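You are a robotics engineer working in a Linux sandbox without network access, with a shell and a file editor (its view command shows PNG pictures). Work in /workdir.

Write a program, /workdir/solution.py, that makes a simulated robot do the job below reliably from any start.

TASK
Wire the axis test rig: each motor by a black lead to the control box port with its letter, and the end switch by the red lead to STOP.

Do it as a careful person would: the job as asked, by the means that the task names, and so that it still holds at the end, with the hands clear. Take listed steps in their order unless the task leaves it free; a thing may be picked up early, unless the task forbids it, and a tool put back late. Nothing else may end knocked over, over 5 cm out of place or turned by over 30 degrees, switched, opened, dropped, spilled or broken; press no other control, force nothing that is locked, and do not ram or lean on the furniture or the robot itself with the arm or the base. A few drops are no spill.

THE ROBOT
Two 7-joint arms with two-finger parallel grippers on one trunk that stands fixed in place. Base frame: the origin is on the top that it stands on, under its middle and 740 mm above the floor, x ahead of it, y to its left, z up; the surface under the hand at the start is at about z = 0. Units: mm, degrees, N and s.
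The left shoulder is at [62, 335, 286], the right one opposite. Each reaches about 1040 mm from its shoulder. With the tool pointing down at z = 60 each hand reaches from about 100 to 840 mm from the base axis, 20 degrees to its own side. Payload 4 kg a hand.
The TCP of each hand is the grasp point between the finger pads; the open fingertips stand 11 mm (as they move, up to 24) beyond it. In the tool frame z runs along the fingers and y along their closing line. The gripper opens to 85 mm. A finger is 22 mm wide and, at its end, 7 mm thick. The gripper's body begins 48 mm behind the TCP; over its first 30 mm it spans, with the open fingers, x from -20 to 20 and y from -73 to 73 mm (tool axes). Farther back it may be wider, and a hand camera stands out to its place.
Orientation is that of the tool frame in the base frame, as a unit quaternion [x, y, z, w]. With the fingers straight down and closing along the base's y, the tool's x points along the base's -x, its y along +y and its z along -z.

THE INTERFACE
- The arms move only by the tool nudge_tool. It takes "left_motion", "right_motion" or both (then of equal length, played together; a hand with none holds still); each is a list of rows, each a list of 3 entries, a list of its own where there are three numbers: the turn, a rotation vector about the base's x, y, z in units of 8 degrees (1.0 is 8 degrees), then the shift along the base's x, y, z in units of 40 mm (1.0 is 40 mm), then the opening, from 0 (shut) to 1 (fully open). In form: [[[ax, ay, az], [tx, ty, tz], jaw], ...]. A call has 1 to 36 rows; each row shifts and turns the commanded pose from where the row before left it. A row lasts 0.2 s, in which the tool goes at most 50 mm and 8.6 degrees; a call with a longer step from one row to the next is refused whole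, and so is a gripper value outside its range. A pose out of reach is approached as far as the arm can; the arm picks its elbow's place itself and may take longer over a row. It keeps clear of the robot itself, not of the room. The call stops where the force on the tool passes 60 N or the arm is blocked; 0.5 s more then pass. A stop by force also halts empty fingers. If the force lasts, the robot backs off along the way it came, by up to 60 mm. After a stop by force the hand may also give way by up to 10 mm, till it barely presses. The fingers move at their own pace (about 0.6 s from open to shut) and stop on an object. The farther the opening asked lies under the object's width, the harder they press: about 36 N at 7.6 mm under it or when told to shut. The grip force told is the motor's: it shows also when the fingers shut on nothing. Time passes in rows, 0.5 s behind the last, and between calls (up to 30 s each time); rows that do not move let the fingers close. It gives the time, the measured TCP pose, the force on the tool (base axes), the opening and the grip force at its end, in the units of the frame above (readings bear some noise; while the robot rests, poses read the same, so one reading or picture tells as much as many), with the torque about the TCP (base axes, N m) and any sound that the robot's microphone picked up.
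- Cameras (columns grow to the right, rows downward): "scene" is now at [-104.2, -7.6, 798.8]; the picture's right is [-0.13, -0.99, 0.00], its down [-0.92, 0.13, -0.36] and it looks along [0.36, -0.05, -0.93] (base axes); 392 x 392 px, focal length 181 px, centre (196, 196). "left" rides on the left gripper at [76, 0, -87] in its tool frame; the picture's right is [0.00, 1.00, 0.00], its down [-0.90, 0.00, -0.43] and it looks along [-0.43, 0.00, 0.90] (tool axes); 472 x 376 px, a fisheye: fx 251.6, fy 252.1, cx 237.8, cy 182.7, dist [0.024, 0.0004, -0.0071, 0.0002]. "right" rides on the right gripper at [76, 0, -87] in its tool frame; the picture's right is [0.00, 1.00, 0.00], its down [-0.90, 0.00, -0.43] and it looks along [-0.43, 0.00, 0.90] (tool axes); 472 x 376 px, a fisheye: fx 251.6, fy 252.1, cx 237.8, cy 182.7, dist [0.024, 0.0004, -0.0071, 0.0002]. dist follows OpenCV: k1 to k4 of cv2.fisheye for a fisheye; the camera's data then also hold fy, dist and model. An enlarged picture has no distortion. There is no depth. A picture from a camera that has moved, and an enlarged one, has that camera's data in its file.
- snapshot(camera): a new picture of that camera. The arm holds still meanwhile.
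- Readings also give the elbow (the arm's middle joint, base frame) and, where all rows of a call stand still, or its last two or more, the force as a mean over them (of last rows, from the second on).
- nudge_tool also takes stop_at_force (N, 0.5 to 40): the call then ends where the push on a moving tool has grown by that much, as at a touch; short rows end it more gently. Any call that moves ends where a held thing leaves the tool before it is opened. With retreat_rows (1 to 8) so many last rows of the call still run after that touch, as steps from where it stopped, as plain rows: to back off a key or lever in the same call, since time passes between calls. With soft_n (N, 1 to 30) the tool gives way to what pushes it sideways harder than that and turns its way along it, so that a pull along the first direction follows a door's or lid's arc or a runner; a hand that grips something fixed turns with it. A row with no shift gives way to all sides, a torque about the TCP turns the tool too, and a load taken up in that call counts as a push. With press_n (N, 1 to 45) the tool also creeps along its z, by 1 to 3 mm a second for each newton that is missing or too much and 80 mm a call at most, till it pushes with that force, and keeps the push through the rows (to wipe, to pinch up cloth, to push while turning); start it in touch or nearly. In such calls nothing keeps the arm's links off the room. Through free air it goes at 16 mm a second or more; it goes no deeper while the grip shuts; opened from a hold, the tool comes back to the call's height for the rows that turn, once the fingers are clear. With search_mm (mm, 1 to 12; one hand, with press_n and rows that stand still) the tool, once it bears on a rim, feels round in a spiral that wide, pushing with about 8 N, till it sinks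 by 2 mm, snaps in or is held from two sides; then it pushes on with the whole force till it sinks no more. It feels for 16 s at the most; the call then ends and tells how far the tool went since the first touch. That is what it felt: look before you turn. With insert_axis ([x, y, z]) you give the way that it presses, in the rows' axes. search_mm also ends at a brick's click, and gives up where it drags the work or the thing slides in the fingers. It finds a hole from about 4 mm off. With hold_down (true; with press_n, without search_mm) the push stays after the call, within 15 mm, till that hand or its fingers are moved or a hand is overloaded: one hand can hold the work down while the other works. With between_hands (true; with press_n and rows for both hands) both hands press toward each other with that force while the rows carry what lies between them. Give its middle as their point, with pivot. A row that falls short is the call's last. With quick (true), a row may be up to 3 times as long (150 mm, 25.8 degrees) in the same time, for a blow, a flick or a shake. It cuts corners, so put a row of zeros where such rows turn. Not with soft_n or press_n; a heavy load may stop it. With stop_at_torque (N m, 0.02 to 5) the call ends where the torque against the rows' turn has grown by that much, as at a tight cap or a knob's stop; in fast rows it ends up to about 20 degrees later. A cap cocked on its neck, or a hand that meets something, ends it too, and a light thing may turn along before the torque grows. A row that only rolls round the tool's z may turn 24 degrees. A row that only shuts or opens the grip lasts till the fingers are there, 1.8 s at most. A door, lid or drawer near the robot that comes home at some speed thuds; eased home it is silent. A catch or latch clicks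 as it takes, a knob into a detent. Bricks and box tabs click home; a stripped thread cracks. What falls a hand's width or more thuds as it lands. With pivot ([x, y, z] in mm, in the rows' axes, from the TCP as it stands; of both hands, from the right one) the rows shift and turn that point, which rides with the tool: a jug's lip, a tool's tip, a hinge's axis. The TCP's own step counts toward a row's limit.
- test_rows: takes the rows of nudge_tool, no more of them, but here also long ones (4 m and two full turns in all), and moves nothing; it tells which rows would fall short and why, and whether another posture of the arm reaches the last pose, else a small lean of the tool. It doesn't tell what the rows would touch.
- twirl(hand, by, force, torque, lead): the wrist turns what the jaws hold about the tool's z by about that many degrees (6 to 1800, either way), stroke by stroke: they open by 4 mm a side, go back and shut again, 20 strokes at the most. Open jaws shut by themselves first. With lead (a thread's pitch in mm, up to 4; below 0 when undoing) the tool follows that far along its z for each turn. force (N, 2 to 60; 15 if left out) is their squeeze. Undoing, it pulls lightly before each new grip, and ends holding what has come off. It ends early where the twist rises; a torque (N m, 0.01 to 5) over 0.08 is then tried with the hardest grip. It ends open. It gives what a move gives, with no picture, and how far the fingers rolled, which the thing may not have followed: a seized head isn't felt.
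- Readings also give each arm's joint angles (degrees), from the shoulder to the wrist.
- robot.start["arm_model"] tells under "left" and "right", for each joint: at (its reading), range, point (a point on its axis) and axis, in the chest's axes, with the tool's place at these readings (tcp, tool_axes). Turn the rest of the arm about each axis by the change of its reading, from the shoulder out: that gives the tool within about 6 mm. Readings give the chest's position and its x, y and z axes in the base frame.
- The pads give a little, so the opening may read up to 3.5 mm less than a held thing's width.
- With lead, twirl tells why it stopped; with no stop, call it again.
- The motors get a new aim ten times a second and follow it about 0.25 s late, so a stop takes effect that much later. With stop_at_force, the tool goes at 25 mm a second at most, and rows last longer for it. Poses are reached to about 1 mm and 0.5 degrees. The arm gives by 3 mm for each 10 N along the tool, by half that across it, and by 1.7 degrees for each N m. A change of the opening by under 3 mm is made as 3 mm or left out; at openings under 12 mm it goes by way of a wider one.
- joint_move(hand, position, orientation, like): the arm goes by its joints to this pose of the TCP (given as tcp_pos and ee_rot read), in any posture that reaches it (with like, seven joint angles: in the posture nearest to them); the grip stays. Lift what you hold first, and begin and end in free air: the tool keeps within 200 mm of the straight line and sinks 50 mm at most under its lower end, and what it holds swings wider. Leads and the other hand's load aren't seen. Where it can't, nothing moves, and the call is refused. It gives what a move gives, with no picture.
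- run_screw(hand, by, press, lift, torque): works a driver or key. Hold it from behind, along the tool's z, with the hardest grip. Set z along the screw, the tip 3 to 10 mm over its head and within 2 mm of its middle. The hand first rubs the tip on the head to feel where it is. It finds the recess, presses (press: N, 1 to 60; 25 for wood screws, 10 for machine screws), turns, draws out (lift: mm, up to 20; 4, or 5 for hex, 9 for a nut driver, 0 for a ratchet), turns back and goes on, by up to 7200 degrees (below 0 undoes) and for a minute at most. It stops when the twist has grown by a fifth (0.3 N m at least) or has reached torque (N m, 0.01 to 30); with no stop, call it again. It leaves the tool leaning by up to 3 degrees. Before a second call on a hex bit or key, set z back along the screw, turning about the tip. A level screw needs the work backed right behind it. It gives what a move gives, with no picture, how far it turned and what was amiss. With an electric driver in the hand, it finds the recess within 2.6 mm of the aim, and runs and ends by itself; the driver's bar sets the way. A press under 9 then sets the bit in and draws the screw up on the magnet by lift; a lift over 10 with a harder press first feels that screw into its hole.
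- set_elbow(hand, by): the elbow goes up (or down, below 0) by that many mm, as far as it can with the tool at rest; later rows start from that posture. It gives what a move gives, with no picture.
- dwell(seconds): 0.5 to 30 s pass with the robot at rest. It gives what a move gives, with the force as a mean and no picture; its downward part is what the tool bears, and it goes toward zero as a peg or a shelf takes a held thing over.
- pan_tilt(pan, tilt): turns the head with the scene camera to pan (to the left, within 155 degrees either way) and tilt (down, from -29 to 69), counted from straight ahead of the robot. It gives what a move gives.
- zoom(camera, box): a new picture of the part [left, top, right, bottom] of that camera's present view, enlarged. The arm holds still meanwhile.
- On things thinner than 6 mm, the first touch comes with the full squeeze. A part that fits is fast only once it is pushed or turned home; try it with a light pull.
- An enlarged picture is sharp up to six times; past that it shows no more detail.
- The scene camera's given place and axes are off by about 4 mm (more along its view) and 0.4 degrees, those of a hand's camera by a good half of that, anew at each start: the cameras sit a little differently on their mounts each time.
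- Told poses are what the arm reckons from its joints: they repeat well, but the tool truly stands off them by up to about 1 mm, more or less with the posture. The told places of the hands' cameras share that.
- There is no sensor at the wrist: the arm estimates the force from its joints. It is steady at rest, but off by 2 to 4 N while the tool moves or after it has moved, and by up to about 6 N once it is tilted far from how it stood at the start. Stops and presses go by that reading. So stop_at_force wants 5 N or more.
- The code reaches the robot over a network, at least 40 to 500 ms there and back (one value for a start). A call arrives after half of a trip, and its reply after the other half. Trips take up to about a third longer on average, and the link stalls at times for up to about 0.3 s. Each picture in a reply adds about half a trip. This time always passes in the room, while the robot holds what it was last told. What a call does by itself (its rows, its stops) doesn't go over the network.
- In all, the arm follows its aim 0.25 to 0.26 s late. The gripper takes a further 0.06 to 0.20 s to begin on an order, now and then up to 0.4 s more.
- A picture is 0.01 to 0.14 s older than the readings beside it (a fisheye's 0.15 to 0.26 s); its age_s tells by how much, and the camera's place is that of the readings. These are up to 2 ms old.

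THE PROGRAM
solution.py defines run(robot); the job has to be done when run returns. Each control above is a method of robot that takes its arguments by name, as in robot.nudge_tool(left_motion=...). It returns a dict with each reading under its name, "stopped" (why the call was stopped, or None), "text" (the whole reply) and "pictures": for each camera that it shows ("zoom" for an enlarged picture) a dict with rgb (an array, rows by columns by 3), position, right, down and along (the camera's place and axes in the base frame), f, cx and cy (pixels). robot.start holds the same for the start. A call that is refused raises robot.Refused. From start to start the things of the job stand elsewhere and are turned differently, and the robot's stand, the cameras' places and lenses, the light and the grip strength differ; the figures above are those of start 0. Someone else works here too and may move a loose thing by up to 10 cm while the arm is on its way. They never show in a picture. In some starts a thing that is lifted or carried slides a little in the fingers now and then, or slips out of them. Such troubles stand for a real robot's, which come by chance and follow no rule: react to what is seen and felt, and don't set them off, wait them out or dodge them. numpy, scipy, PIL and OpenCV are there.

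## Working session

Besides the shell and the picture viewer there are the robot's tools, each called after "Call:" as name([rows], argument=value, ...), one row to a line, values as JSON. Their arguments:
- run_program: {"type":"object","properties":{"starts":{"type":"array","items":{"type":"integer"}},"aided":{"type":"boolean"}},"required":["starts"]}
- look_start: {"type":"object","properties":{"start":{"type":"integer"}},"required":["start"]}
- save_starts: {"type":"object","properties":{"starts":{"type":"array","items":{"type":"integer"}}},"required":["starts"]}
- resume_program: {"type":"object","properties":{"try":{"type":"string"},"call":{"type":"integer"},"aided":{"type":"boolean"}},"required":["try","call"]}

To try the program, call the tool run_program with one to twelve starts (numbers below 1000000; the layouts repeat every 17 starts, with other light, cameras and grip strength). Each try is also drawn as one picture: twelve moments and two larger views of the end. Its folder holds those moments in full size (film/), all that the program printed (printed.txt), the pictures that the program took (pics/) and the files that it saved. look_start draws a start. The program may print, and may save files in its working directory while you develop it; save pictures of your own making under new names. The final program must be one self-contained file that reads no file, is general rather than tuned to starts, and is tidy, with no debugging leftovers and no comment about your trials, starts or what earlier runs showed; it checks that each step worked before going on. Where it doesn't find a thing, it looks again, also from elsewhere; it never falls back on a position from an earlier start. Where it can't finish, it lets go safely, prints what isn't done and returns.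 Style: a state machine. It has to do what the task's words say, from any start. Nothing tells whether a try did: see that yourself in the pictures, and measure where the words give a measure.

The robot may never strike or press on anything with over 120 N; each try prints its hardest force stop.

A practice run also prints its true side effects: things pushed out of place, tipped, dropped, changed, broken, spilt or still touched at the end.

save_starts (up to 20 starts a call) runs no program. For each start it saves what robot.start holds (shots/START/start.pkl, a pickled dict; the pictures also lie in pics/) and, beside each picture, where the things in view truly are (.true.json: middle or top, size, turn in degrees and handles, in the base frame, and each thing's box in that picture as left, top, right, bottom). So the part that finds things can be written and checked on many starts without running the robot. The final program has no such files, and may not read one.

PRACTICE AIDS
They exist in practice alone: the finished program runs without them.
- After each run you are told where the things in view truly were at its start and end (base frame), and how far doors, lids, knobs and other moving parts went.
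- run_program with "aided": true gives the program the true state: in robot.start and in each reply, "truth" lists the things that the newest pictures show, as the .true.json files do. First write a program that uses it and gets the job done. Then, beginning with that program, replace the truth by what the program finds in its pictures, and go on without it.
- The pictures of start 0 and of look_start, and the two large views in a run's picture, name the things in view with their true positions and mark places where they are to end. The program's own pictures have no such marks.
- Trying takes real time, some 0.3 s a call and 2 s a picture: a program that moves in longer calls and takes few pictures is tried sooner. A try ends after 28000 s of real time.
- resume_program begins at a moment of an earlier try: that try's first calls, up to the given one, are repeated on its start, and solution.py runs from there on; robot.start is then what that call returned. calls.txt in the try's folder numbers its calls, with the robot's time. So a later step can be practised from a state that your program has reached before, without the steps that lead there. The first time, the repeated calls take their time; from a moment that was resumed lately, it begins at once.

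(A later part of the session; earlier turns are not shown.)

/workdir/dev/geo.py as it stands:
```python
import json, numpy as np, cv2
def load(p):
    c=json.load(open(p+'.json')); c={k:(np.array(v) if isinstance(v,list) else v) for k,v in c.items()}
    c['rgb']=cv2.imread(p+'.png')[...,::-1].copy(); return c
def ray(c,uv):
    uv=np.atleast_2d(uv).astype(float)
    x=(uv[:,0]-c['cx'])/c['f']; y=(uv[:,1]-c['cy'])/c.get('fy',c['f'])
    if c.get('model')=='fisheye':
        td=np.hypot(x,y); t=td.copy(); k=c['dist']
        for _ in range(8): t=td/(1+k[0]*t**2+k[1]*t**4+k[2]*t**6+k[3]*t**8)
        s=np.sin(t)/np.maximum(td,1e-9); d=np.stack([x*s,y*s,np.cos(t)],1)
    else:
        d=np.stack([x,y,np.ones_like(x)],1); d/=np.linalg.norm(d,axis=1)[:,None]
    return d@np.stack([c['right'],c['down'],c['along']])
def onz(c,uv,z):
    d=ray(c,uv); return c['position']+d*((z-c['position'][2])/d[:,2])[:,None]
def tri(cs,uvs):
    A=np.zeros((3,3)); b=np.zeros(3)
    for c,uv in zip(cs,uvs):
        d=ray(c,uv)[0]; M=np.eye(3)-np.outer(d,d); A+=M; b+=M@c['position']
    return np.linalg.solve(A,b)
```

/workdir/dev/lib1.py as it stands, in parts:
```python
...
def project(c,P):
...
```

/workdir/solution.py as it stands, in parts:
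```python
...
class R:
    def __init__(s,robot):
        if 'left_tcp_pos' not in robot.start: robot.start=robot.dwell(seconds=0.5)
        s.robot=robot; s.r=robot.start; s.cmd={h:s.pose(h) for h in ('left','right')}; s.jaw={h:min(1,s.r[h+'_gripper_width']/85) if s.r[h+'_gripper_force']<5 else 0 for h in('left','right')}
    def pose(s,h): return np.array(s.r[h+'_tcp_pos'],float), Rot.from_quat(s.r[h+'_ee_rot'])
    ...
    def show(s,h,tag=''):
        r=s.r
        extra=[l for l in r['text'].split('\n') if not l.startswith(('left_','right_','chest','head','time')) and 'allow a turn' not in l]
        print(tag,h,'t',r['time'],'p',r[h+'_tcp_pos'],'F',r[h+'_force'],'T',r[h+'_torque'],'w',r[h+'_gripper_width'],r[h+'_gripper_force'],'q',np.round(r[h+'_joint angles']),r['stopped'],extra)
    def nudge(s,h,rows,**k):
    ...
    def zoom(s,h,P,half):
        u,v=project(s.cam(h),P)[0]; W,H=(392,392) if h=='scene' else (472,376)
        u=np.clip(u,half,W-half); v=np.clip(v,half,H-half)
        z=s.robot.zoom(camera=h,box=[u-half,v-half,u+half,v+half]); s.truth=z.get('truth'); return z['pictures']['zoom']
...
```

View /workdir/dev/a.png

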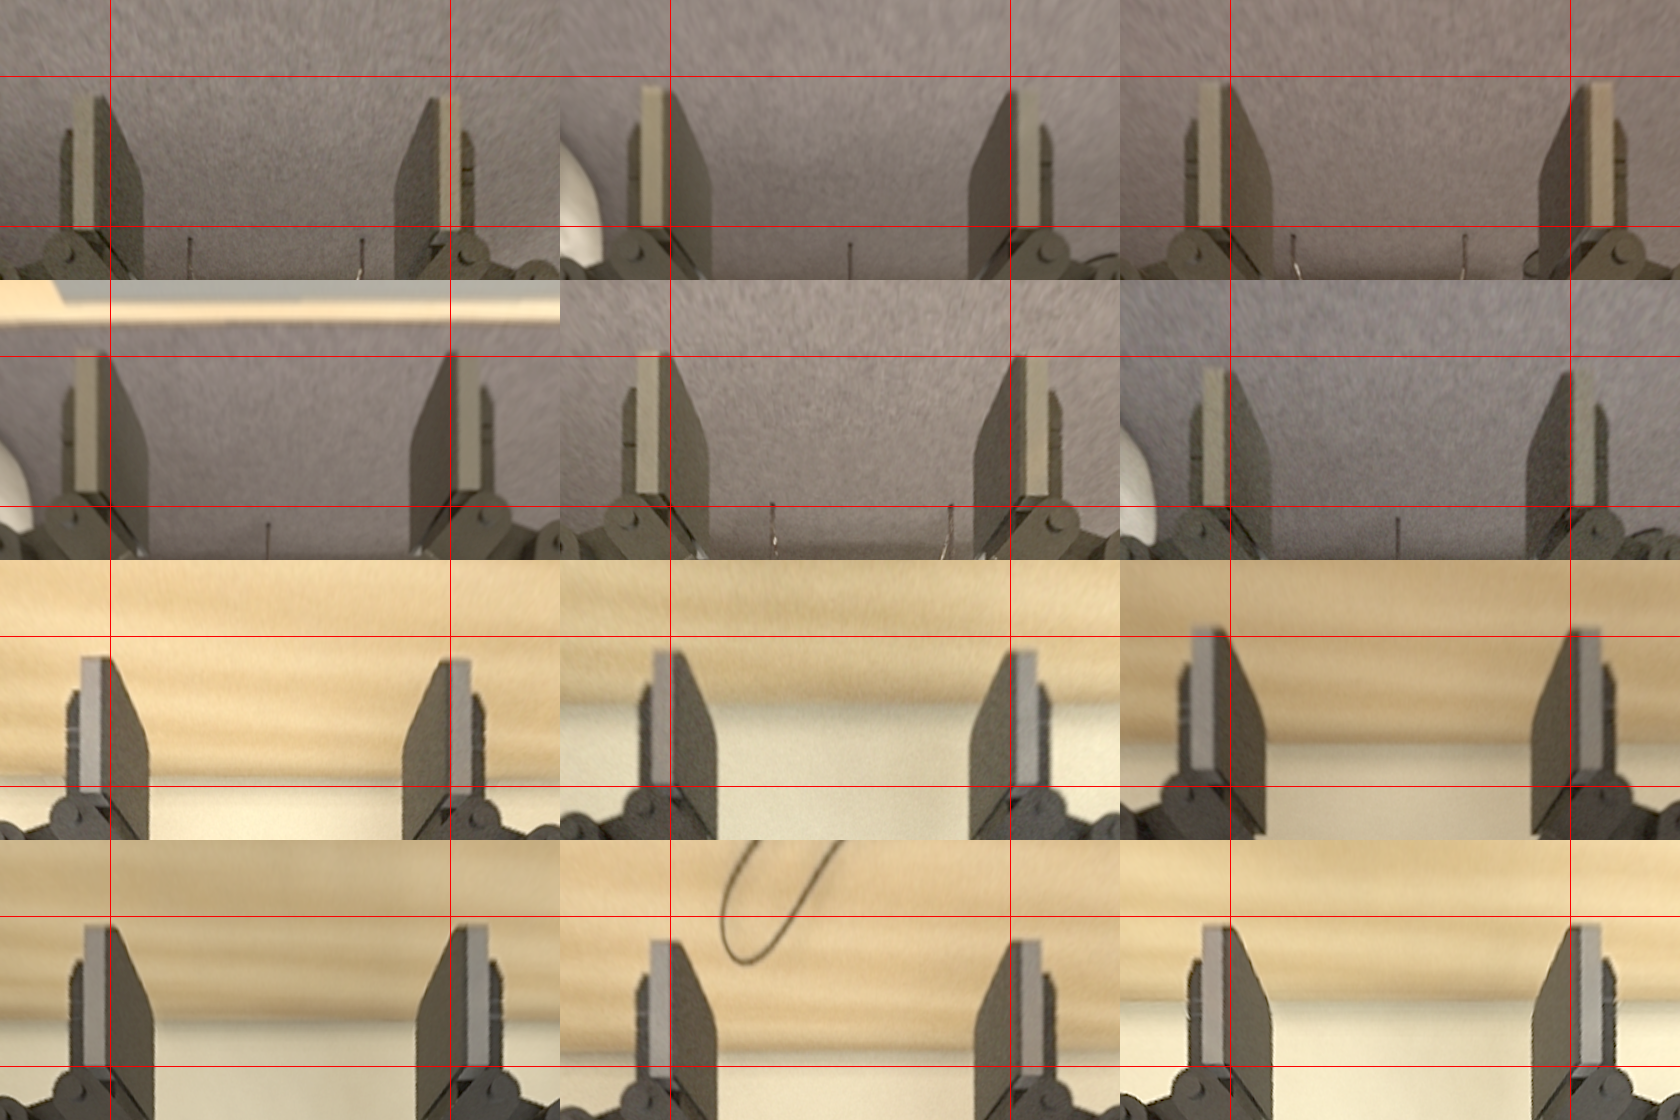

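```bash
mkdir -p /workdir/src; cd /workdir/src; cat > 10_geometry.py <<'E'
# ---------------------------------------------------------------- geometry
# Poses are 4 x 4 matrices in the base frame; lengths are in mm.

def unit(v):
    v = np.asarray(v, float)
    return v / np.maximum(np.linalg.norm(v, axis=-1, keepdims=True), 1e-9)


def heading(degrees):
    """The level unit vector that points that way."""
    a = np.radians(degrees)
    return np.array([np.cos(a), np.sin(a), 0.0])


def pose(point, z, x):
    """The pose at a point, with this z axis and its x axis as near to x as can be."""
    z = unit(z)
    x = unit(np.asarray(x, float) - z * np.dot(x, z))
    T = np.eye(4)
    T[:3] = np.stack([x, np.cross(z, x), z, point], 1)
    return T


def step(shift=(0, 0, 0), turn=(0, 0, 0)):
    """The pose that is shifted, and turned by a rotation vector in degrees."""
    T = np.eye(4)
    T[:3, :3] = Rotation.from_rotvec(np.asarray(turn, float), degrees=True).as_matrix()
    T[:3, 3] = shift
    return T


def moved(T, shift):
    """The pose T, shifted along the base's axes."""
    return step(shift) @ T


def apply(T, points):
    return np.asarray(points, float) @ np.swapaxes(T[..., :3, :3], -1, -2) + (
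        T[:3, 3] if T.ndim == 2 else T[..., None, :3, 3])


def turn_between(A, B):
    """The rotation vector (degrees, base axes) that turns pose A into pose B."""
    return Rotation.from_matrix(B[..., :3, :3] @ np.swapaxes(A[..., :3, :3], -1, -2)).as_rotvec(degrees=True)


def blend(A, B, count, long_way=False):
    """Poses from A (left out) to B: a straight line, an even lean of z and an even roll about z."""
    axis = np.cross(A[:3, 2], B[:3, 2])
    lean = unit(axis) * np.arctan2(norm(axis), A[:3, 2] @ B[:3, 2])
    x = Rotation.from_rotvec(lean).apply(A[:3, 0])
    roll = np.arctan2(np.cross(x, B[:3, 0]) @ B[:3, 2], x @ B[:3, 0])
    if long_way:
        roll -= 2 * np.pi * np.sign(roll)
    s = np.arange(1, count + 1)[:, None] / count
    T = np.tile(np.eye(4), (count, 1, 1))
    T[:, :3, :3] = (Rotation.from_rotvec(s * lean).as_matrix() @ A[:3, :3]
                    @ Rotation.from_rotvec(s * [0, 0, roll]).as_matrix())
    T[:, :3, 3] = A[:3, 3] + s * (B[:3, 3] - A[:3, 3])
    return T


def box_distance(T, half, points):
    """How far points are from the box with its middle at pose T."""
    d = np.abs((points - T[:3, 3]) @ T[:3, :3]) - half
    return norm(np.maximum(d, 0), axis=-1) + np.minimum(d.max(-1), 0)

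E
cat > 00_head.py <<'E'
"""Wires the axis test rig."""
import itertools
from dataclasses import dataclass

import cv2
import numpy as np
from numpy.linalg import inv, norm
from scipy import ndimage, optimize, sparse
from scipy.spatial.transform import Rotation

HANDS = ("left", "right")
SIDE = {"left": 1, "right": -1}
OTHER = {"left": "right", "right": "left"}
UP = np.array([0.0, 0.0, 1.0])


E
cat > 20_arm.py <<'E'

# ---------------------------------------------------------------- the arms' model

# Balls (x, y, z, radius) that cover a hand in its tool frame, without the fingertips.
HAND_BALLS = np.array([
    [0, 0, -15, 22], [0, 38, -42, 24], [0, -38, -42, 24], [0, 0, -78, 42], [0, 0, -128, 42],
    [78, 0, -98, 25], [55, 25, -155, 28], [55, -25, -155, 28], [-42, 0, -105, 25],
    [0, 0, -190, 40], [0, 0, -250, 40]], float)
# Balls along an arm: share of the upper arm, share of the forearm, radius.
ARM_BALLS = np.array([[.25, 0, 50], [.5, 0, 50], [.75, 0, 50], [1, 0, 58],
                      [1, .25, 47], [1, .5, 42], [1, .75, 42], [1, 1, 50]])
RADII = np.r_[ARM_BALLS[:, 2], HAND_BALLS[:, 3]]
# The head's post as boxes: middle and half size.
POST = [((0, 0, 30), (52, 52, 30)), ((5, 0, 100), (62, 32, 40)), ((-20, 0, 470), (40, 25, 330))]


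class Arm:
    """Kinematics of one arm, for many postures at a time (radians)."""

    def __init__(self, model, chest):
        self.at = np.radians(model["at"])
        self.low, self.high = np.radians(model["range"]).T
        self.points = np.array(model["point"]) + chest
        self.axes = unit(model["axis"])
        self.tool = pose(np.array(model["tcp"]) + chest, model["tool_axes"][2], model["tool_axes"][0])
        self.skew = np.array([np.cross(np.eye(3), a) for a in self.axes])
        self.column = self.points[1] * np.array([[1, 1, s] for s in (.15, .43, .72, 1)])

    def forward(self, q):
        """Tool poses, and the joints' points and axes."""
        d = (q - self.at)[..., None, None]
        turns = np.eye(3) + np.sin(d) * self.skew + (1 - np.cos(d)) * (self.skew @ self.skew)
        R, t = np.tile(np.eye(3), (len(q), 1, 1)), np.zeros((len(q), 3))
        points, axes = np.zeros((2, len(q), 7, 3))
        for j in range(7):
            points[:, j], axes[:, j] = R @ self.points[j] + t, R @ self.axes[j]
            R = R @ turns[:, j]
            t = points[:, j] - R @ self.points[j]
        T = np.tile(np.eye(4), (len(q), 1, 1))
        T[:, :3, :3], T[:, :3, 3] = R @ self.tool[:3, :3], R @ self.tool[:3, 3] + t
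        return T, points, axes

    def solve(self, q, goals, rounds):
        """Steps postures toward tool poses, shunning the joints' ends. Gives them and how far they miss."""
        for i in range(rounds + 1):
            T, points, axes = self.forward(q)
            error = np.c_[(goals[:, :3, 3] - T[:, :3, 3]) / 300, np.radians(turn_between(T, goals))]
            miss = 300 * norm(error, axis=1)
            if i == rounds:
                return q, miss
            error *= np.minimum(1, 150 / np.maximum(miss, 1e-6))[:, None]
            J = np.concatenate([np.cross(axes, T[:, None, :3, 3] - points) / 300, axes], 2)
            push = 0.3 * (np.maximum(self.low + 0.35 - q, 0) - np.maximum(q - self.high + 0.35, 0))
            Jt = np.swapaxes(J, 1, 2)
            rest = error[..., None] - Jt @ push[..., None]
            q = q + push + (J @ np.linalg.solve(Jt @ J + 0.002 * np.eye(6), rest))[..., 0]
            q = np.clip(q, self.low, self.high)

    def seeds(self, goals):
        """Elbow-up postures to start the search from, eight for each tool pose."""
        wrist = apply(goals, [[0, 0, -310]])[:, 0] - self.points[1]
        swing = -np.arctan2(wrist[:, 1], wrist[:, 0]) * -self.axes[0, 2]
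        shapes = np.radians([[s, 40, t, 95, 0, 45, r] for s, t in ((0, 0), (35, -50), (-35, 50), (0, 180))
                             for r in (-90, 90)])
        q = np.tile(shapes, (len(goals), 1, 1))
        q[..., 0] += swing[:, None]
        return np.clip((q + np.pi) % (2 * np.pi) - np.pi, self.low, self.high)

    def balls(self, q):
        """The middles of the balls that cover the arm and its hand."""
        T, points, _ = self.forward(q)
        shoulder, elbow, wrist = (points[:, None, j] for j in (1, 3, 5))
        links = shoulder + ARM_BALLS[:, :1] * (elbow - shoulder) + ARM_BALLS[:, 1:2] * (wrist - elbow)
        return np.concatenate([links, apply(T, HAND_BALLS[:, :3])], 1)

    def slack(self, q):
        """Degrees to the nearest end of a joint."""
        return np.degrees(np.minimum(q - self.low, self.high - q).min(-1))

E
cd ..; cat > dev/t4.py <<'E'
import glob,pickle,time,sys
exec(''.join(open(f).read() for f in sorted(glob.glob('/workdir/src/*.py'))))
import geo
from lib1 import project
np.set_printoptions(precision=1,suppress=True,linewidth=200)
d=pickle.load(open('/workdir/shots/16/start.pkl','rb'))
A={h:Arm(d['arm_model'][h],np.array(d['chest position'])) for h in HANDS}
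for h in HANDS: print(h,A[h].axes,A[h].points,np.degrees(A[h].at))
for h,q,p in [('right',[-8,72,-60,114,-20,-8,97],[417,120.3,74]),('left',[24,24,29,119,-66,66,-43],[419.7,97.2,210]),('left',[97,-48,66,118,43,88,137],[330.3,420.3,249.5]),('right',[58,36,-8,102,6,42,38],[268,76,88])]:
    T,_,_=A[h].forward(np.radians([q])); print(T[0,:3,3]-p)
# overlay
ims=[]
def draw(c,balls=None):
    im=c['rgb'].copy()
    for m,hf in POST:
        V=np.array(list(itertools.product((-1,1),repeat=3)))*hf+m
        for i in range(8):
            for j in range(i):
                if bin(i^j).count('1')==1:
                    uv=project(c,np.linspace(V[i],V[j],20)); cv2.polylines(im,[uv.astype(np.int32)],False,(0,255,0),1)
    if balls is not None:
        for b,r in zip(balls,RADII):
            uv=project(c,b)[0]; cv2.circle(im,tuple(uv.astype(int)),int(r*c['f']/((b-c['position'])@c['along'])),(255,0,255),1)
    return cv2.resize(im,(560,560))
for n in ['004_start7/pics/003_zoom','005_start16/pics/005_zoom','005_start16/pics/007_zoom','007_start16/pics/041_zoom']: ims.append(draw(geo.load('/workdir/runs/'+n)))
ims.append(draw(geo.load('/workdir/runs/005_start16/pics/018_zoom'),A['right'].balls(np.radians([[-8,72,-60,114,-20,-8,97]]))[0]))
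ims.append(draw(geo.load('/workdir/runs/008_start16/pics/017_zoom'),A['left'].balls(np.radians([[24,24,29,119,-66,66,-43]]))[0]))
cv2.imwrite('/workdir/dev/a.png',np.vstack([np.hstack(ims[:3]),np.hstack(ims[3:])])[...,::-1])
E
cd dev; python3 t4.py
```

```text
left [[ 0.   0.  -1. ]
 [-0.7  0.8  0. ]
 [ 0.3  0.3  0.9]
 [ 0.4  0.8 -0.4]
 [ 0.9 -0.5 -0.1]
 [ 0.5  0.9 -0. ]
 [-0.  -0.  -1. ]] [[ 60.  330.  157.4]
 [ 56.5 334.1 285.7]
 [120.1 398.  475.9]
 [185.2 452.  668.6]
 [364.5 346.2 655.1]
 [456.8 295.  646.9]
 [456.5 294.8 479.4]] [-41.1  25.3 -70.   85.7  23.7  85.6 150.9]
right [[ 0.   0.   1. ]
 [ 0.   1.   0. ]
 [-0.3  0.  -0.9]
 [-0.6  0.8  0.2]
 [-0.8 -0.6  0.2]
 [-0.6  0.8 -0. ]
 [-0.   0.   1. ]] [[  60.  -330.   157.4]
 [  59.8 -335.4  285.7]
 [ 129.5 -345.   484.1]
 [ 195.8 -343.2  683.8]
 [ 353.2 -211.1  648.5]
 [ 435.  -146.3  629.9]
 [ 435.  -146.3  462.4]] [ -2.7  19.5 -40.3  85.3  12.7  79.8 141.8]
[-5.3 -2.  -3.8]
[ 3.4 -1.   2.9]
[ 0.1 -0.2  2. ]
[-7.3  5.7 -2.2]
```

View /workdir/dev/a.png

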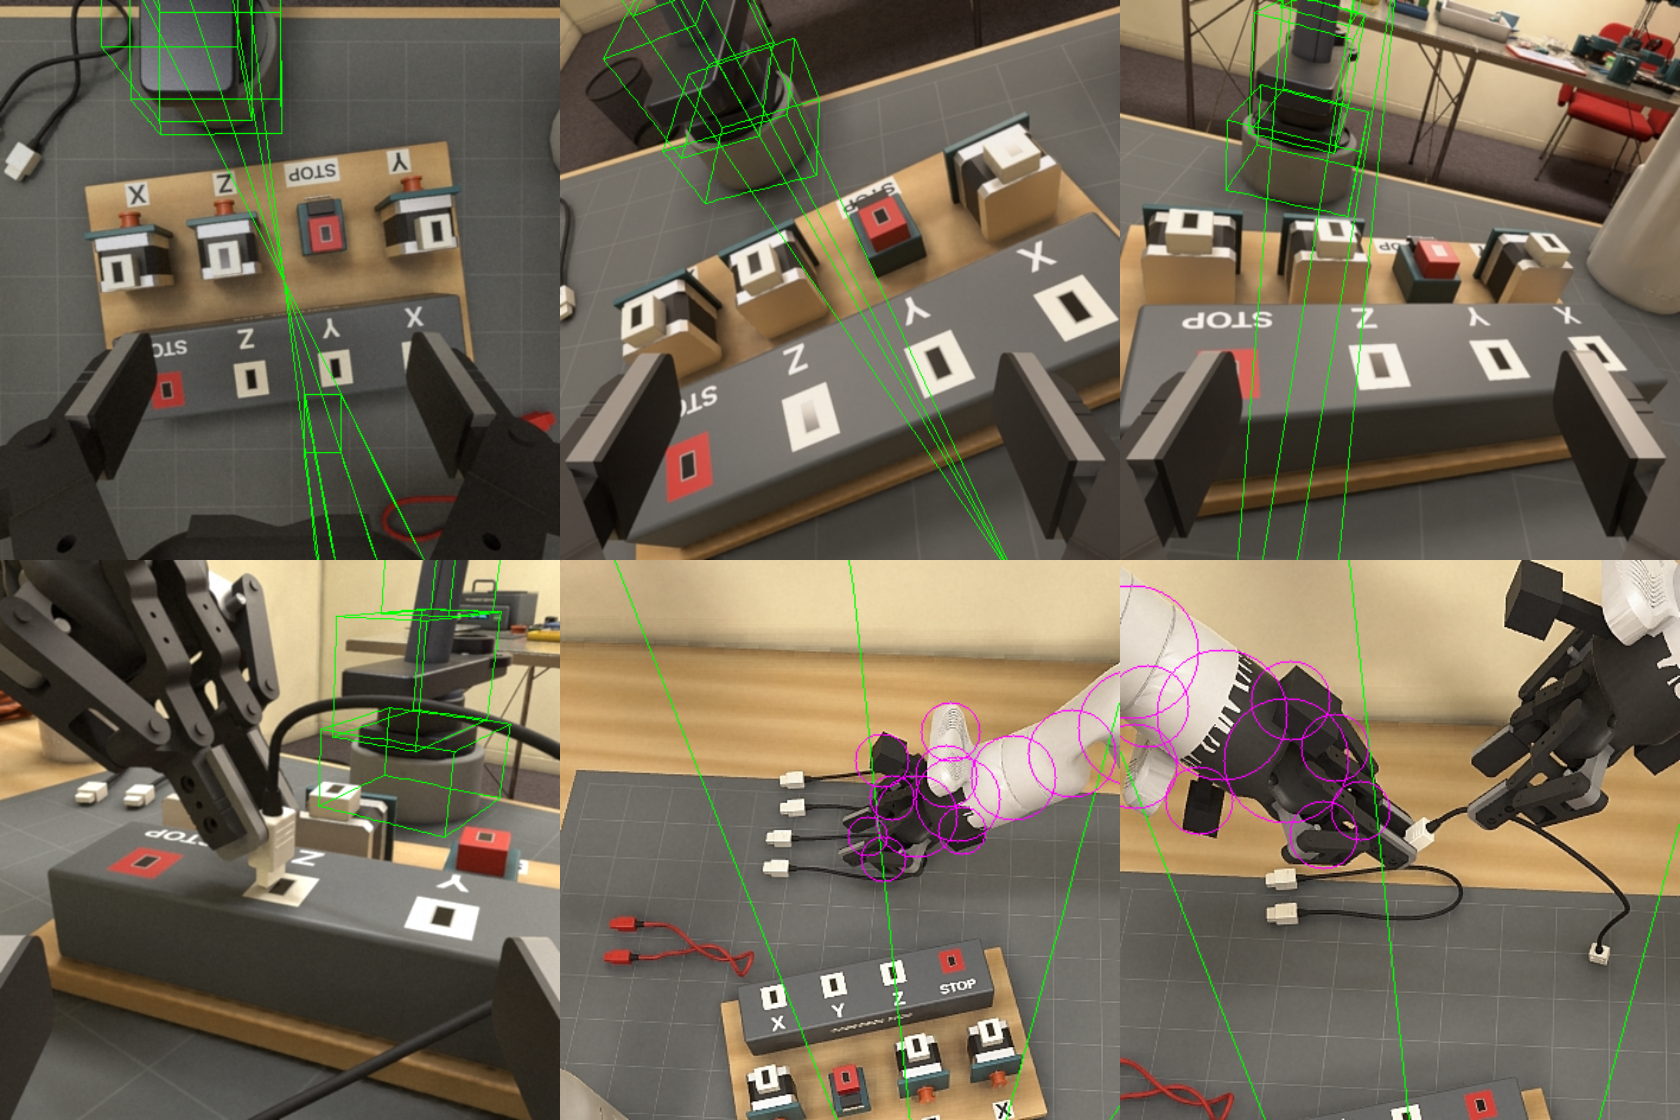

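```bash
cd /workdir/src; sed -i 's/^POST = .*/POST = [((0, 0, 28), (50, 50, 28)), ((5, 0, 82), (55, 28, 26)), ((-15, 0, 450), (35, 22, 350))]/' 20_arm.py
cat > 30_motion.py <<'E'

# ---------------------------------------------------------------- moving

TRAVEL_HEIGHT = 210
ROOM_X = (-190, 720)  # no link goes farther back or ahead than this
OPENING = 85.0


class Setback(Exception):
    """A step did not work; the state machine decides how to go on."""


class Mover:
    """Plans and makes the arms' motions, and keeps the latest readings."""

    def __init__(self, robot):
        self.robot, self.now = robot, robot.start
        chest = np.array(self.now["chest position"])
        self.arms = {h: Arm(self.now["arm_model"][h], chest) for h in HANDS}
        self.aim = {h: self.tool(h) for h in HANDS}
        self.jaw = {h: 1.0 for h in HANDS}
        self.post = [(step(middle), np.array(half)) for middle, half in POST]
        self.things = []

    def tool(self, hand):
        T = step(self.now[hand + "_tcp_pos"])
        T[:3, :3] = Rotation.from_quat(self.now[hand + "_ee_rot"]).as_matrix()
        return T

    def joints(self, hand):
        return np.radians([self.now[hand + "_joint angles"]])

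    def width(self, hand):
        return self.now[hand + "_gripper_width"]

    def force(self, hand):
        return np.array(self.now[hand + "_force"])

    def balls(self, hand):
        return self.arms[hand].balls(self.joints(hand))

    # -- judging

    def clearance(self, hand, q, other):
        """The least gap of each posture to the table, the room, the things and the robot."""
        arm = self.arms[hand]
        balls = arm.balls(q)
        links = len(ARM_BALLS)
        floor = np.r_[np.full(links, 90), np.full(len(HAND_BALLS), -10)]
        gap = np.minimum.reduce([balls[..., 2] - floor, balls[..., 0] - ROOM_X[0], ROOM_X[1] - balls[..., 0]]
                                + [box_distance(T, half, balls) for T, half in self.post + self.things])
        own = np.concatenate([np.tile(arm.column, (len(q), 1, 1)), balls[:, :2]], 1)
        for part, against, radii in ((slice(links, None), own, 48), (slice(None), other, RADII),
                                     (slice(None), self.arms[OTHER[hand]].column[None], 48)):
            apart = norm(balls[:, part, None] - against[:, None], axis=-1) - radii
            gap[:, part] = np.minimum(gap[:, part], apart.min(-1))
        return (gap - RADII).min(1)

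    def ease(self, hand, q, miss, other):
        """From 0 to 1 for postures that will do, the more the freer; below 0 for the others."""
        arm = self.arms[hand]
        worst = np.minimum(self.clearance(hand, q, other) / 40, (arm.slack(q) - 2) / 20)
        return np.where(miss < 5, np.minimum(worst, 1), -1)

    def trace(self, hand, q, paths, other=None):
        """Follows one path from each posture. Gives the last postures and the paths' ease."""
        other = self.balls(OTHER[hand]) if other is None else other
        other = np.broadcast_to(other, (len(q),) + other.shape[1:])
        q, ease = q.copy(), np.ones(len(q))
        for k in range(paths.shape[1]):
            live = np.flatnonzero(ease > 0)
            if len(live):
                q[live], miss = self.arms[hand].solve(q[live], paths[live, k], 4)
                ease[live] = np.minimum(ease[live], self.ease(hand, q[live], miss, other[live]))
        return q, ease

    def postures(self, hand, paths, other=None):
        """For each path the best posture to begin it in, the posture at its end, and its worth."""
        arm = self.arms[hand]
        count = len(paths)
        seeds = np.concatenate([arm.seeds(paths[:, 0]), np.tile(self.joints(hand), (count, 1, 1))], 1)
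        which = np.repeat(np.arange(count), seeds.shape[1])
        begin, _ = arm.solve(seeds.reshape(-1, 7), paths[which, 0], 22)
        end, ease = self.trace(hand, begin, paths[which], None if other is None else other[which])
        way = np.abs(begin - self.joints(hand)).max(1)
        odd = sum(np.abs(q[:, [0, 2]]).sum(1) + np.abs(q[:, 1] - 0.7) for q in (begin, end))
        worth = np.where(ease > 0, 2 + ease - 0.05 * way - 0.04 * odd, -1).reshape(count, -1)
        best = worth.argmax(1) + seeds.shape[1] * np.arange(count)
        return begin[best], end[best], worth.max(1)

    def rows(self, hand, path, speed=46):
        rows, last = [], self.aim[hand]
        for T in path:
            turn, shift = turn_between(last, T), T[:3, 3] - last[:3, 3]
            n = int(max(1, np.ceil(norm(shift) / speed), np.ceil(norm(turn) / 8.4)))
            rows += [[(turn / n / 8).tolist(), (shift / n / 40).tolist(), self.jaw[hand]]] * n
            last = T
        return rows

    def in_reach(self, hand, path):
        """Asks the robot whether the arm, as it stands, can follow the path."""
        keep = np.unique(np.linspace(len(path) - 1, 0, min(len(path), 36)).round().astype(int))
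        path = np.concatenate([[self.aim[hand]], path[keep]])
        rows = [[(turn_between(A, B) / 8).tolist(), ((B - A)[:3, 3] / 40).tolist(), self.jaw[hand]]
                for A, B in zip(path, path[1:])]
        return "fall short" not in self.robot.test_rows(**{hand + "_motion": rows})["text"]

    # -- acting

    def send(self, hand, rows, **options):
        self.now = self.robot.nudge_tool(**{hand + "_motion": rows}, **options)
        aim = self.aim[hand].copy()
        for turn, shift, _ in rows:
            aim[:3, :3] = step(turn=8 * np.array(turn))[:3, :3] @ aim[:3, :3]
            aim[:3, 3] += 40 * np.array(shift)
        tool = self.tool(hand)
        short = norm((aim - tool)[:3, 3]) > 4 or norm(turn_between(aim, tool)) > 2
        self.aim[hand] = aim if short and not self.now["stopped"] and "press_n" not in options else tool
        return not self.now["stopped"] and not short

    def follow(self, hand, path, speed=46):
        """Moves through the poses; raises a Setback if the arm doesn't arrive."""
        rows = self.rows(hand, path, speed)
        for k in range(0, len(rows), 36):
            arrived = self.send(hand, rows[k:k + 36])
            if self.now["stopped"]:
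                break
        if not arrived:
            raise Setback(f"the {hand} arm did not arrive ({self.now['stopped'] or 'out of reach'})")

    def settle(self, hand, goal):
        """Takes out what is left of the way to a pose."""
        for _ in range(2):
            tool = self.tool(hand)
            if norm((goal - tool)[:3, 3]) > 0.5 or norm(turn_between(tool, goal)) > 0.7:
                self.follow(hand, [goal])

    def feel(self, hand, goal, force):
        """Moves gently to a pose; tells whether it got there without a touch."""
        return self.send(hand, self.rows(hand, [goal], speed=5)[:36], stop_at_force=force)

    def set_jaw(self, hand, width):
        self.jaw[hand] = float(min(width / OPENING, 1))
        self.send(hand, [[[0, 0, 0], [0, 0, 0], self.jaw[hand]]])

    def raised(self, T):
        return moved(T, UP * max(0, TRAVEL_HEIGHT - T[2, 3]))

    def reach(self, hand, goal, posture):
        """Brings an empty hand to a pose, over the things on the table, in about that posture."""
        start = self.aim[hand]
        near = norm((goal - start)[:3, 3]) < 130 and norm(turn_between(start, goal)) < 100
        corners = [start, goal] if near else [start, self.raised(start), self.raised(goal), goal]
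        for long_way in (False, True):
            path = route(corners, long_way)
            end, ease = self.trace(hand, self.joints(hand), path[None])
            if ease[0] > 0.1 and np.abs(end - posture).max() < 0.7 and self.in_reach(hand, path):
                return self.follow(hand, path)
        if start[2, 3] < TRAVEL_HEIGHT - 5:
            self.back_off(hand)
        arm = self.arms[hand]
        for top in (self.raised(goal), goal @ step((0, 0, goal[2, 3] - TRAVEL_HEIGHT)), goal):
            q, ease = self.trace(hand, posture[None], blend(goal, top, 4)[None])
            if ease[0] > 0 and top[2, 3] >= goal[2, 3]:
                break
        try:
            self.now = self.robot.joint_move(
                hand=hand, position=top[:3, 3].tolist(), like=np.degrees(q[0]).tolist(),
                orientation=Rotation.from_matrix(top[:3, :3]).as_quat().tolist())
        except self.robot.Refused as why:
            raise Setback(f"no way for the {hand} arm: {why}")
        self.aim[hand] = self.tool(hand)
        if norm((goal - self.aim[hand])[:3, 3]) > 3:
            self.follow(hand, [goal])

    def back_off(self, hand):
        """Raises a hand to the height for travel, by the freest way."""
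        start = self.aim[hand]
        rise = TRAVEL_HEIGHT - start[2, 3]
        ways = [UP, -start[:3, 2]] + [UP + 0.5 * heading(a) for a in range(0, 360, 60)]
        paths = np.array([blend(start, moved(start, w / w[2] * rise), 4) for w in ways if w[2] > 0.3])
        _, ease = self.trace(hand, np.repeat(self.joints(hand), len(paths), 0), paths)
        self.follow(hand, paths[np.argmax(np.minimum(ease, 0.2))])

    def go_to_one(self, hand, paths, bonus=0):
        """Brings an empty hand to the beginning of the best path that it can follow; gives its number."""
        begin, _, worth = self.postures(hand, paths)
        worth = np.where(worth > 0, worth + bonus, -np.inf)
        for k in np.argsort(-worth)[:min(4, np.isfinite(worth).sum())]:
            try:
                self.reach(hand, paths[k, 0], begin[k])
            except Setback as why:
                print(why)
                continue
            if paths.shape[1] == 1 or self.in_reach(hand, paths[k, 1:]):
                return k
        raise Setback(f"the {hand} arm has no posture for this")

    def park(self, hand):
        """Takes a hand aside, out of the other's way and out of the head's view."""
        side = SIDE[hand]
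        tool = self.aim[hand]
        if side * tool[1, 3] < 470 or tool[2, 3] < 300:
            spots = [pose((380, side * 500, 340), -UP, heading(a)) for a in range(0, 360, 45)]
            self.go_to_one(hand, np.array(spots)[:, None])


def route(corners, long_way=False):
    """A path through poses, in steps that the arm takes in one row each; turns may go the long way."""
    parts = []
    for A, B in zip(corners, corners[1:]):
        turn = norm(turn_between(A, B))
        around = long_way and turn > 60
        count = max(norm((B - A)[:3, 3]) / 45, (380 - turn if around else turn) / 8)
        if count > 0.02:
            parts.append(blend(A, B, int(np.ceil(count)), around))
    return np.concatenate(parts) if parts else corners[-1][None]

E
cat > 40_camera.py <<'E'

# ---------------------------------------------------------------- pictures

CAMERA_IN_TOOL = pose((76, 0, -87), (-0.43, 0, 0.903), (0, 1, 0))


class Picture:
    """An undistorted picture with its camera's pose as told (x right, y down, z along)."""

    def __init__(self, camera, data, fixes):
        self.camera, self.fixes = camera, fixes
        self.rgb = data["rgb"].astype(np.float32)
        self.told = pose(data["position"], data["along"], data["right"])
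        self.f, self.middle = data["f"], np.array([data["cx"], data["cy"]]) - 0.5
        self.fingers = []

    @property
    def pose(self):
        return self.told @ self.fixes[self.camera]

    @property
    def eye(self):
        return self.pose[:3, 3]

    def project(self, points, T=None):
        T = self.pose if T is None else T
        local = (np.asarray(points, float) - T[:3, 3]) @ T[:3, :3]
        return self.f * local[..., :2] / np.maximum(local[..., 2:], 1) + self.middle

    def ray(self, pixel):
        return unit(self.pose[:3, :3] @ np.r_[(np.asarray(pixel) - self.middle) / self.f, 1])

    def sees(self, points, margin=2):
        """Which points are within the frame and not behind a finger."""
        uv = self.project(points)
        seen = ((uv >= margin) & (uv < np.array(self.rgb.shape[1::-1]) - 1 - margin)).all(-1)
        for T, half in self.fingers:
            seen &= ~hidden_by(T, half, self.eye, points)
        return seen

    def sample(self, points, image=None):
        """The picture's values at a grid of points."""
        uv = self.project(points).astype(np.float32)
        return cv2.remap(self.rgb if image is None else image, uv, None, cv2.INTER_LINEAR,
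                         borderMode=cv2.BORDER_REPLICATE)


def hidden_by(T, half, eye, points):
    """Which points lie behind a box, seen from the eye."""
    origin = (eye - T[:3, 3]) @ T[:3, :3]
    ray = (np.asarray(points) - eye) @ T[:3, :3]
    ray = np.where(np.abs(ray) < 1e-9, 1e-9, ray)
    a, b = (-half - origin) / ray, (half - origin) / ray
    enter, leave = np.minimum(a, b).max(-1), np.maximum(a, b).min(-1)
    return (enter < leave) & (enter < 1) & (leave > 0)


def finger_reach(width):
    """How far the fingertips stand beyond the TCP at this opening."""
    return 23.6 - 12.6 * (max(width, 0) / OPENING) ** 2.6


def finger_boxes(tool, width):
    """Boxes round the fingers and the links behind them."""
    tip = finger_reach(width)
    return [(tool @ step((0, side * (width / 2 + y), tip - z)), np.array(half))
            for side in (-1, 1)
            for y, z, half in ((3.5, 19, (11, 3.5, 19)), (9, 24, (8, 6, 17)), (14, 62, (20, 17, 24)))]


def grid(T, half_x, half_y, pitch):
    """Points on the x-y plane of pose T: columns along x, rows along y."""
    x, y = np.meshgrid(np.arange(-half_x, half_x + pitch / 2, pitch), np.arange(-half_y, half_y + pitch / 2, pitch))
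    return apply(T, np.stack([x, y, 0 * x], -1))


class Eyes:
    """Takes enlarged pictures, and holds what has been learnt about the cameras' mounts."""

    def __init__(self, robot, mover):
        self.robot, self.mover = robot, mover
        self.lenses = dict(robot.start["pictures"])
        self.fixes = {camera: np.eye(4) for camera in self.lenses}

    def pixels(self, camera, points):
        """Where points are in a camera's plain picture."""
        lens = self.lenses[camera]
        if camera == "scene":
            T = pose(lens["position"], lens["along"], lens["right"])
        else:
            T = self.mover.tool(camera) @ CAMERA_IN_TOOL
        local = apply(inv(T @ self.fixes[camera]), points)
        off = np.maximum(norm(local[:, :2], axis=1), 1e-6)
        angle = np.arctan2(off, local[:, 2])
        if lens.get("model") == "fisheye":
            radius = angle * np.polyval([*lens["dist"][::-1], 1], angle ** 2)
        else:
            radius = np.tan(np.minimum(angle, 1.4))
        return lens["f"] * (radius / off)[:, None] * local[:, :2] + [lens["cx"], lens["cy"]]

    def take(self, camera, middle, radius):
        """An enlarged picture of what is within that radius of a point."""
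        size = np.array(self.lenses[camera]["rgb"].shape[1::-1])
        uv = self.pixels(camera, np.array([middle + radius * heading(a) for a in range(0, 360, 30)]))
        half = np.clip(np.ptp(uv, axis=0).max() / 2, size.max() / 12, size.min() / 2)
        centre = np.clip((uv.min(0) + uv.max(0)) / 2, half, size - half)
        box = np.clip(np.r_[centre - half, centre + half], 0, np.r_[size, size])
        reply = self.robot.zoom(camera=camera, box=box.tolist())
        picture = Picture(camera, reply["pictures"]["zoom"], self.fixes)
        for hand in HANDS:
            picture.fingers += finger_boxes(self.mover.tool(hand), self.mover.width(hand))
        return picture


def view_pose(target, distance, yaw, lean, aside=0):
    """A tool pose whose camera has the target in clear view.

    With lean 0 the fingers point down; with more, they swing away under the camera."""
    T = pose((0, 0, 0), -UP, heading(yaw)) @ step(turn=(aside, 0, 0)) @ step(turn=(0, lean, 0))
    return moved(T, target - apply(T, CAMERA_IN_TOOL[:3, 3] + distance * unit((-0.25, 0, 1))))

E
cd ..; cat > dev/hook.py <<'E'

# ======== development hook (not part of the final program)
import pickle as _pickle, time as _time, traceback as _tb
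class _Rec:
    def __init__(s, robot):
        s._r=robot; s.Refused=robot.Refused; s.start=robot.start; s.log=[]; s.n=0; s.truth=robot.start.get('truth')
    def __getattr__(s, name):
        def call(**k):
            s.n+=1; t0=_time.process_time()
            try: r=getattr(s._r,name)(**k)
            except s.Refused as e:
                s.log.append((name,k,str(e))); print(f'  #{s.n} {name} REFUSED {e}'); raise
            s.log.append((name,k,r)); s.truth=r.get('truth',s.truth)
            h='left' if 'left_motion' in k or k.get('hand')=='left' else 'right'
            if name=='test_rows': print(f'  #{s.n} test {h} {r["text"][:170]}')
            elif 'time' in r:
                ex=[l[:150] for l in r['text'].split('\n') if not l.startswith(('left_','right_','chest','head','time')) and 'allow a turn' not in l]
                o={a:b for a,b in k.items() if a in('press_n','search_mm','stop_at_force')}
                print(f"  #{s.n} {name[:5]} {h[0]} {o or ''} t{r['time']} p{r[h+'_tcp_pos']} F{r[h+'_force']} w{r[h+'_gripper_width']} q{[round(x) for x in r[h+'_joint angles']]} {ex or ''}")
            else: print(f"  #{s.n} {name} {k.get('camera')}")
            return r
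        return call
_run=run
def run(robot):
    np.set_printoptions(precision=1,suppress=True,linewidth=200)
    rec=_Rec(robot); t0=_time.process_time()
    try: _run(rec)
    except Exception: print(_tb.format_exc())
    finally:
        _pickle.dump((robot.start,rec.log),open('log.pkl','wb'))
        print('cpu',round(_time.process_time()-t0,1),'calls',rec.n)
E
cat > dev/collect1.py <<'E'
def run(robot):
    m=Mover(robot); e=Eyes(robot,m)
    T=robot.start['truth']
    rig=[t for t in T if t['name']=='axis test rig'][0]
    R=step((*rig['centre'][:2],35),(0,0,rig['yaw'])); m.things=[(R,np.array([150,95,35]))]
    for h in HANDS: m.park(h)
    for x in (30,430):
        for y in (-330,30,390): e.take('scene',np.array([x,y,0.]),220)
    c=R[:3,3]+UP*22
    e.take('scene',c,170)
    for h in HANDS:
        for yaw,lean in ((90,25),(180,-15),(270,25),(340,5)):
            opts=[(dy,dl,a,d) for dy in (0,-25,25) for dl in (0,-15,15) for a in (0,-15,15) for d in (230,280)]
            P=np.array([view_pose(c,d,yaw+dy,lean+dl,a) for dy,dl,a,d in opts])
            t0=_time.process_time()
            try: k=m.go_to_one(h,P[:,None],np.array([-abs(dy)/100-abs(dl)/50-abs(a)/60-(d-230)/200 for dy,dl,a,d in opts]))
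            except Setback as w: print(w); continue
            print(h,yaw,opts[k],_time.process_time()-t0)
            e.take(h,c,165)
        pl=[t for t in T if 'plug' in t['name'] and (t['centre'][1]>50)==(h=='left')]
        for t in pl[:3:2]:
            p=np.array(t['centre'])
            opts=[(y,l,a) for y in range(0,360,45) for l in (0,-20,20,35) for a in (0,-20,20)]
            for j in range(2):
                P=np.array([view_pose(p,190,*o) for o in opts])
                bonus=-np.array([abs(o[1])+abs(o[2]) for o in opts])/100
                if j: bonus=bonus+np.minimum(np.degrees(np.arccos(np.clip(unit((P@CAMERA_IN_TOOL)[:,:3,3]-p)@last,-1,1))),30)/20
                try: k=m.go_to_one(h,P[:,None],bonus)
                except Setback as w: print(w); continue
                last=unit(e.take(h,p,45).eye-p)
        m.park(h)
E
cat src/*.py dev/collect1.py dev/hook.py > solution.py
```

```text
(no output)
```

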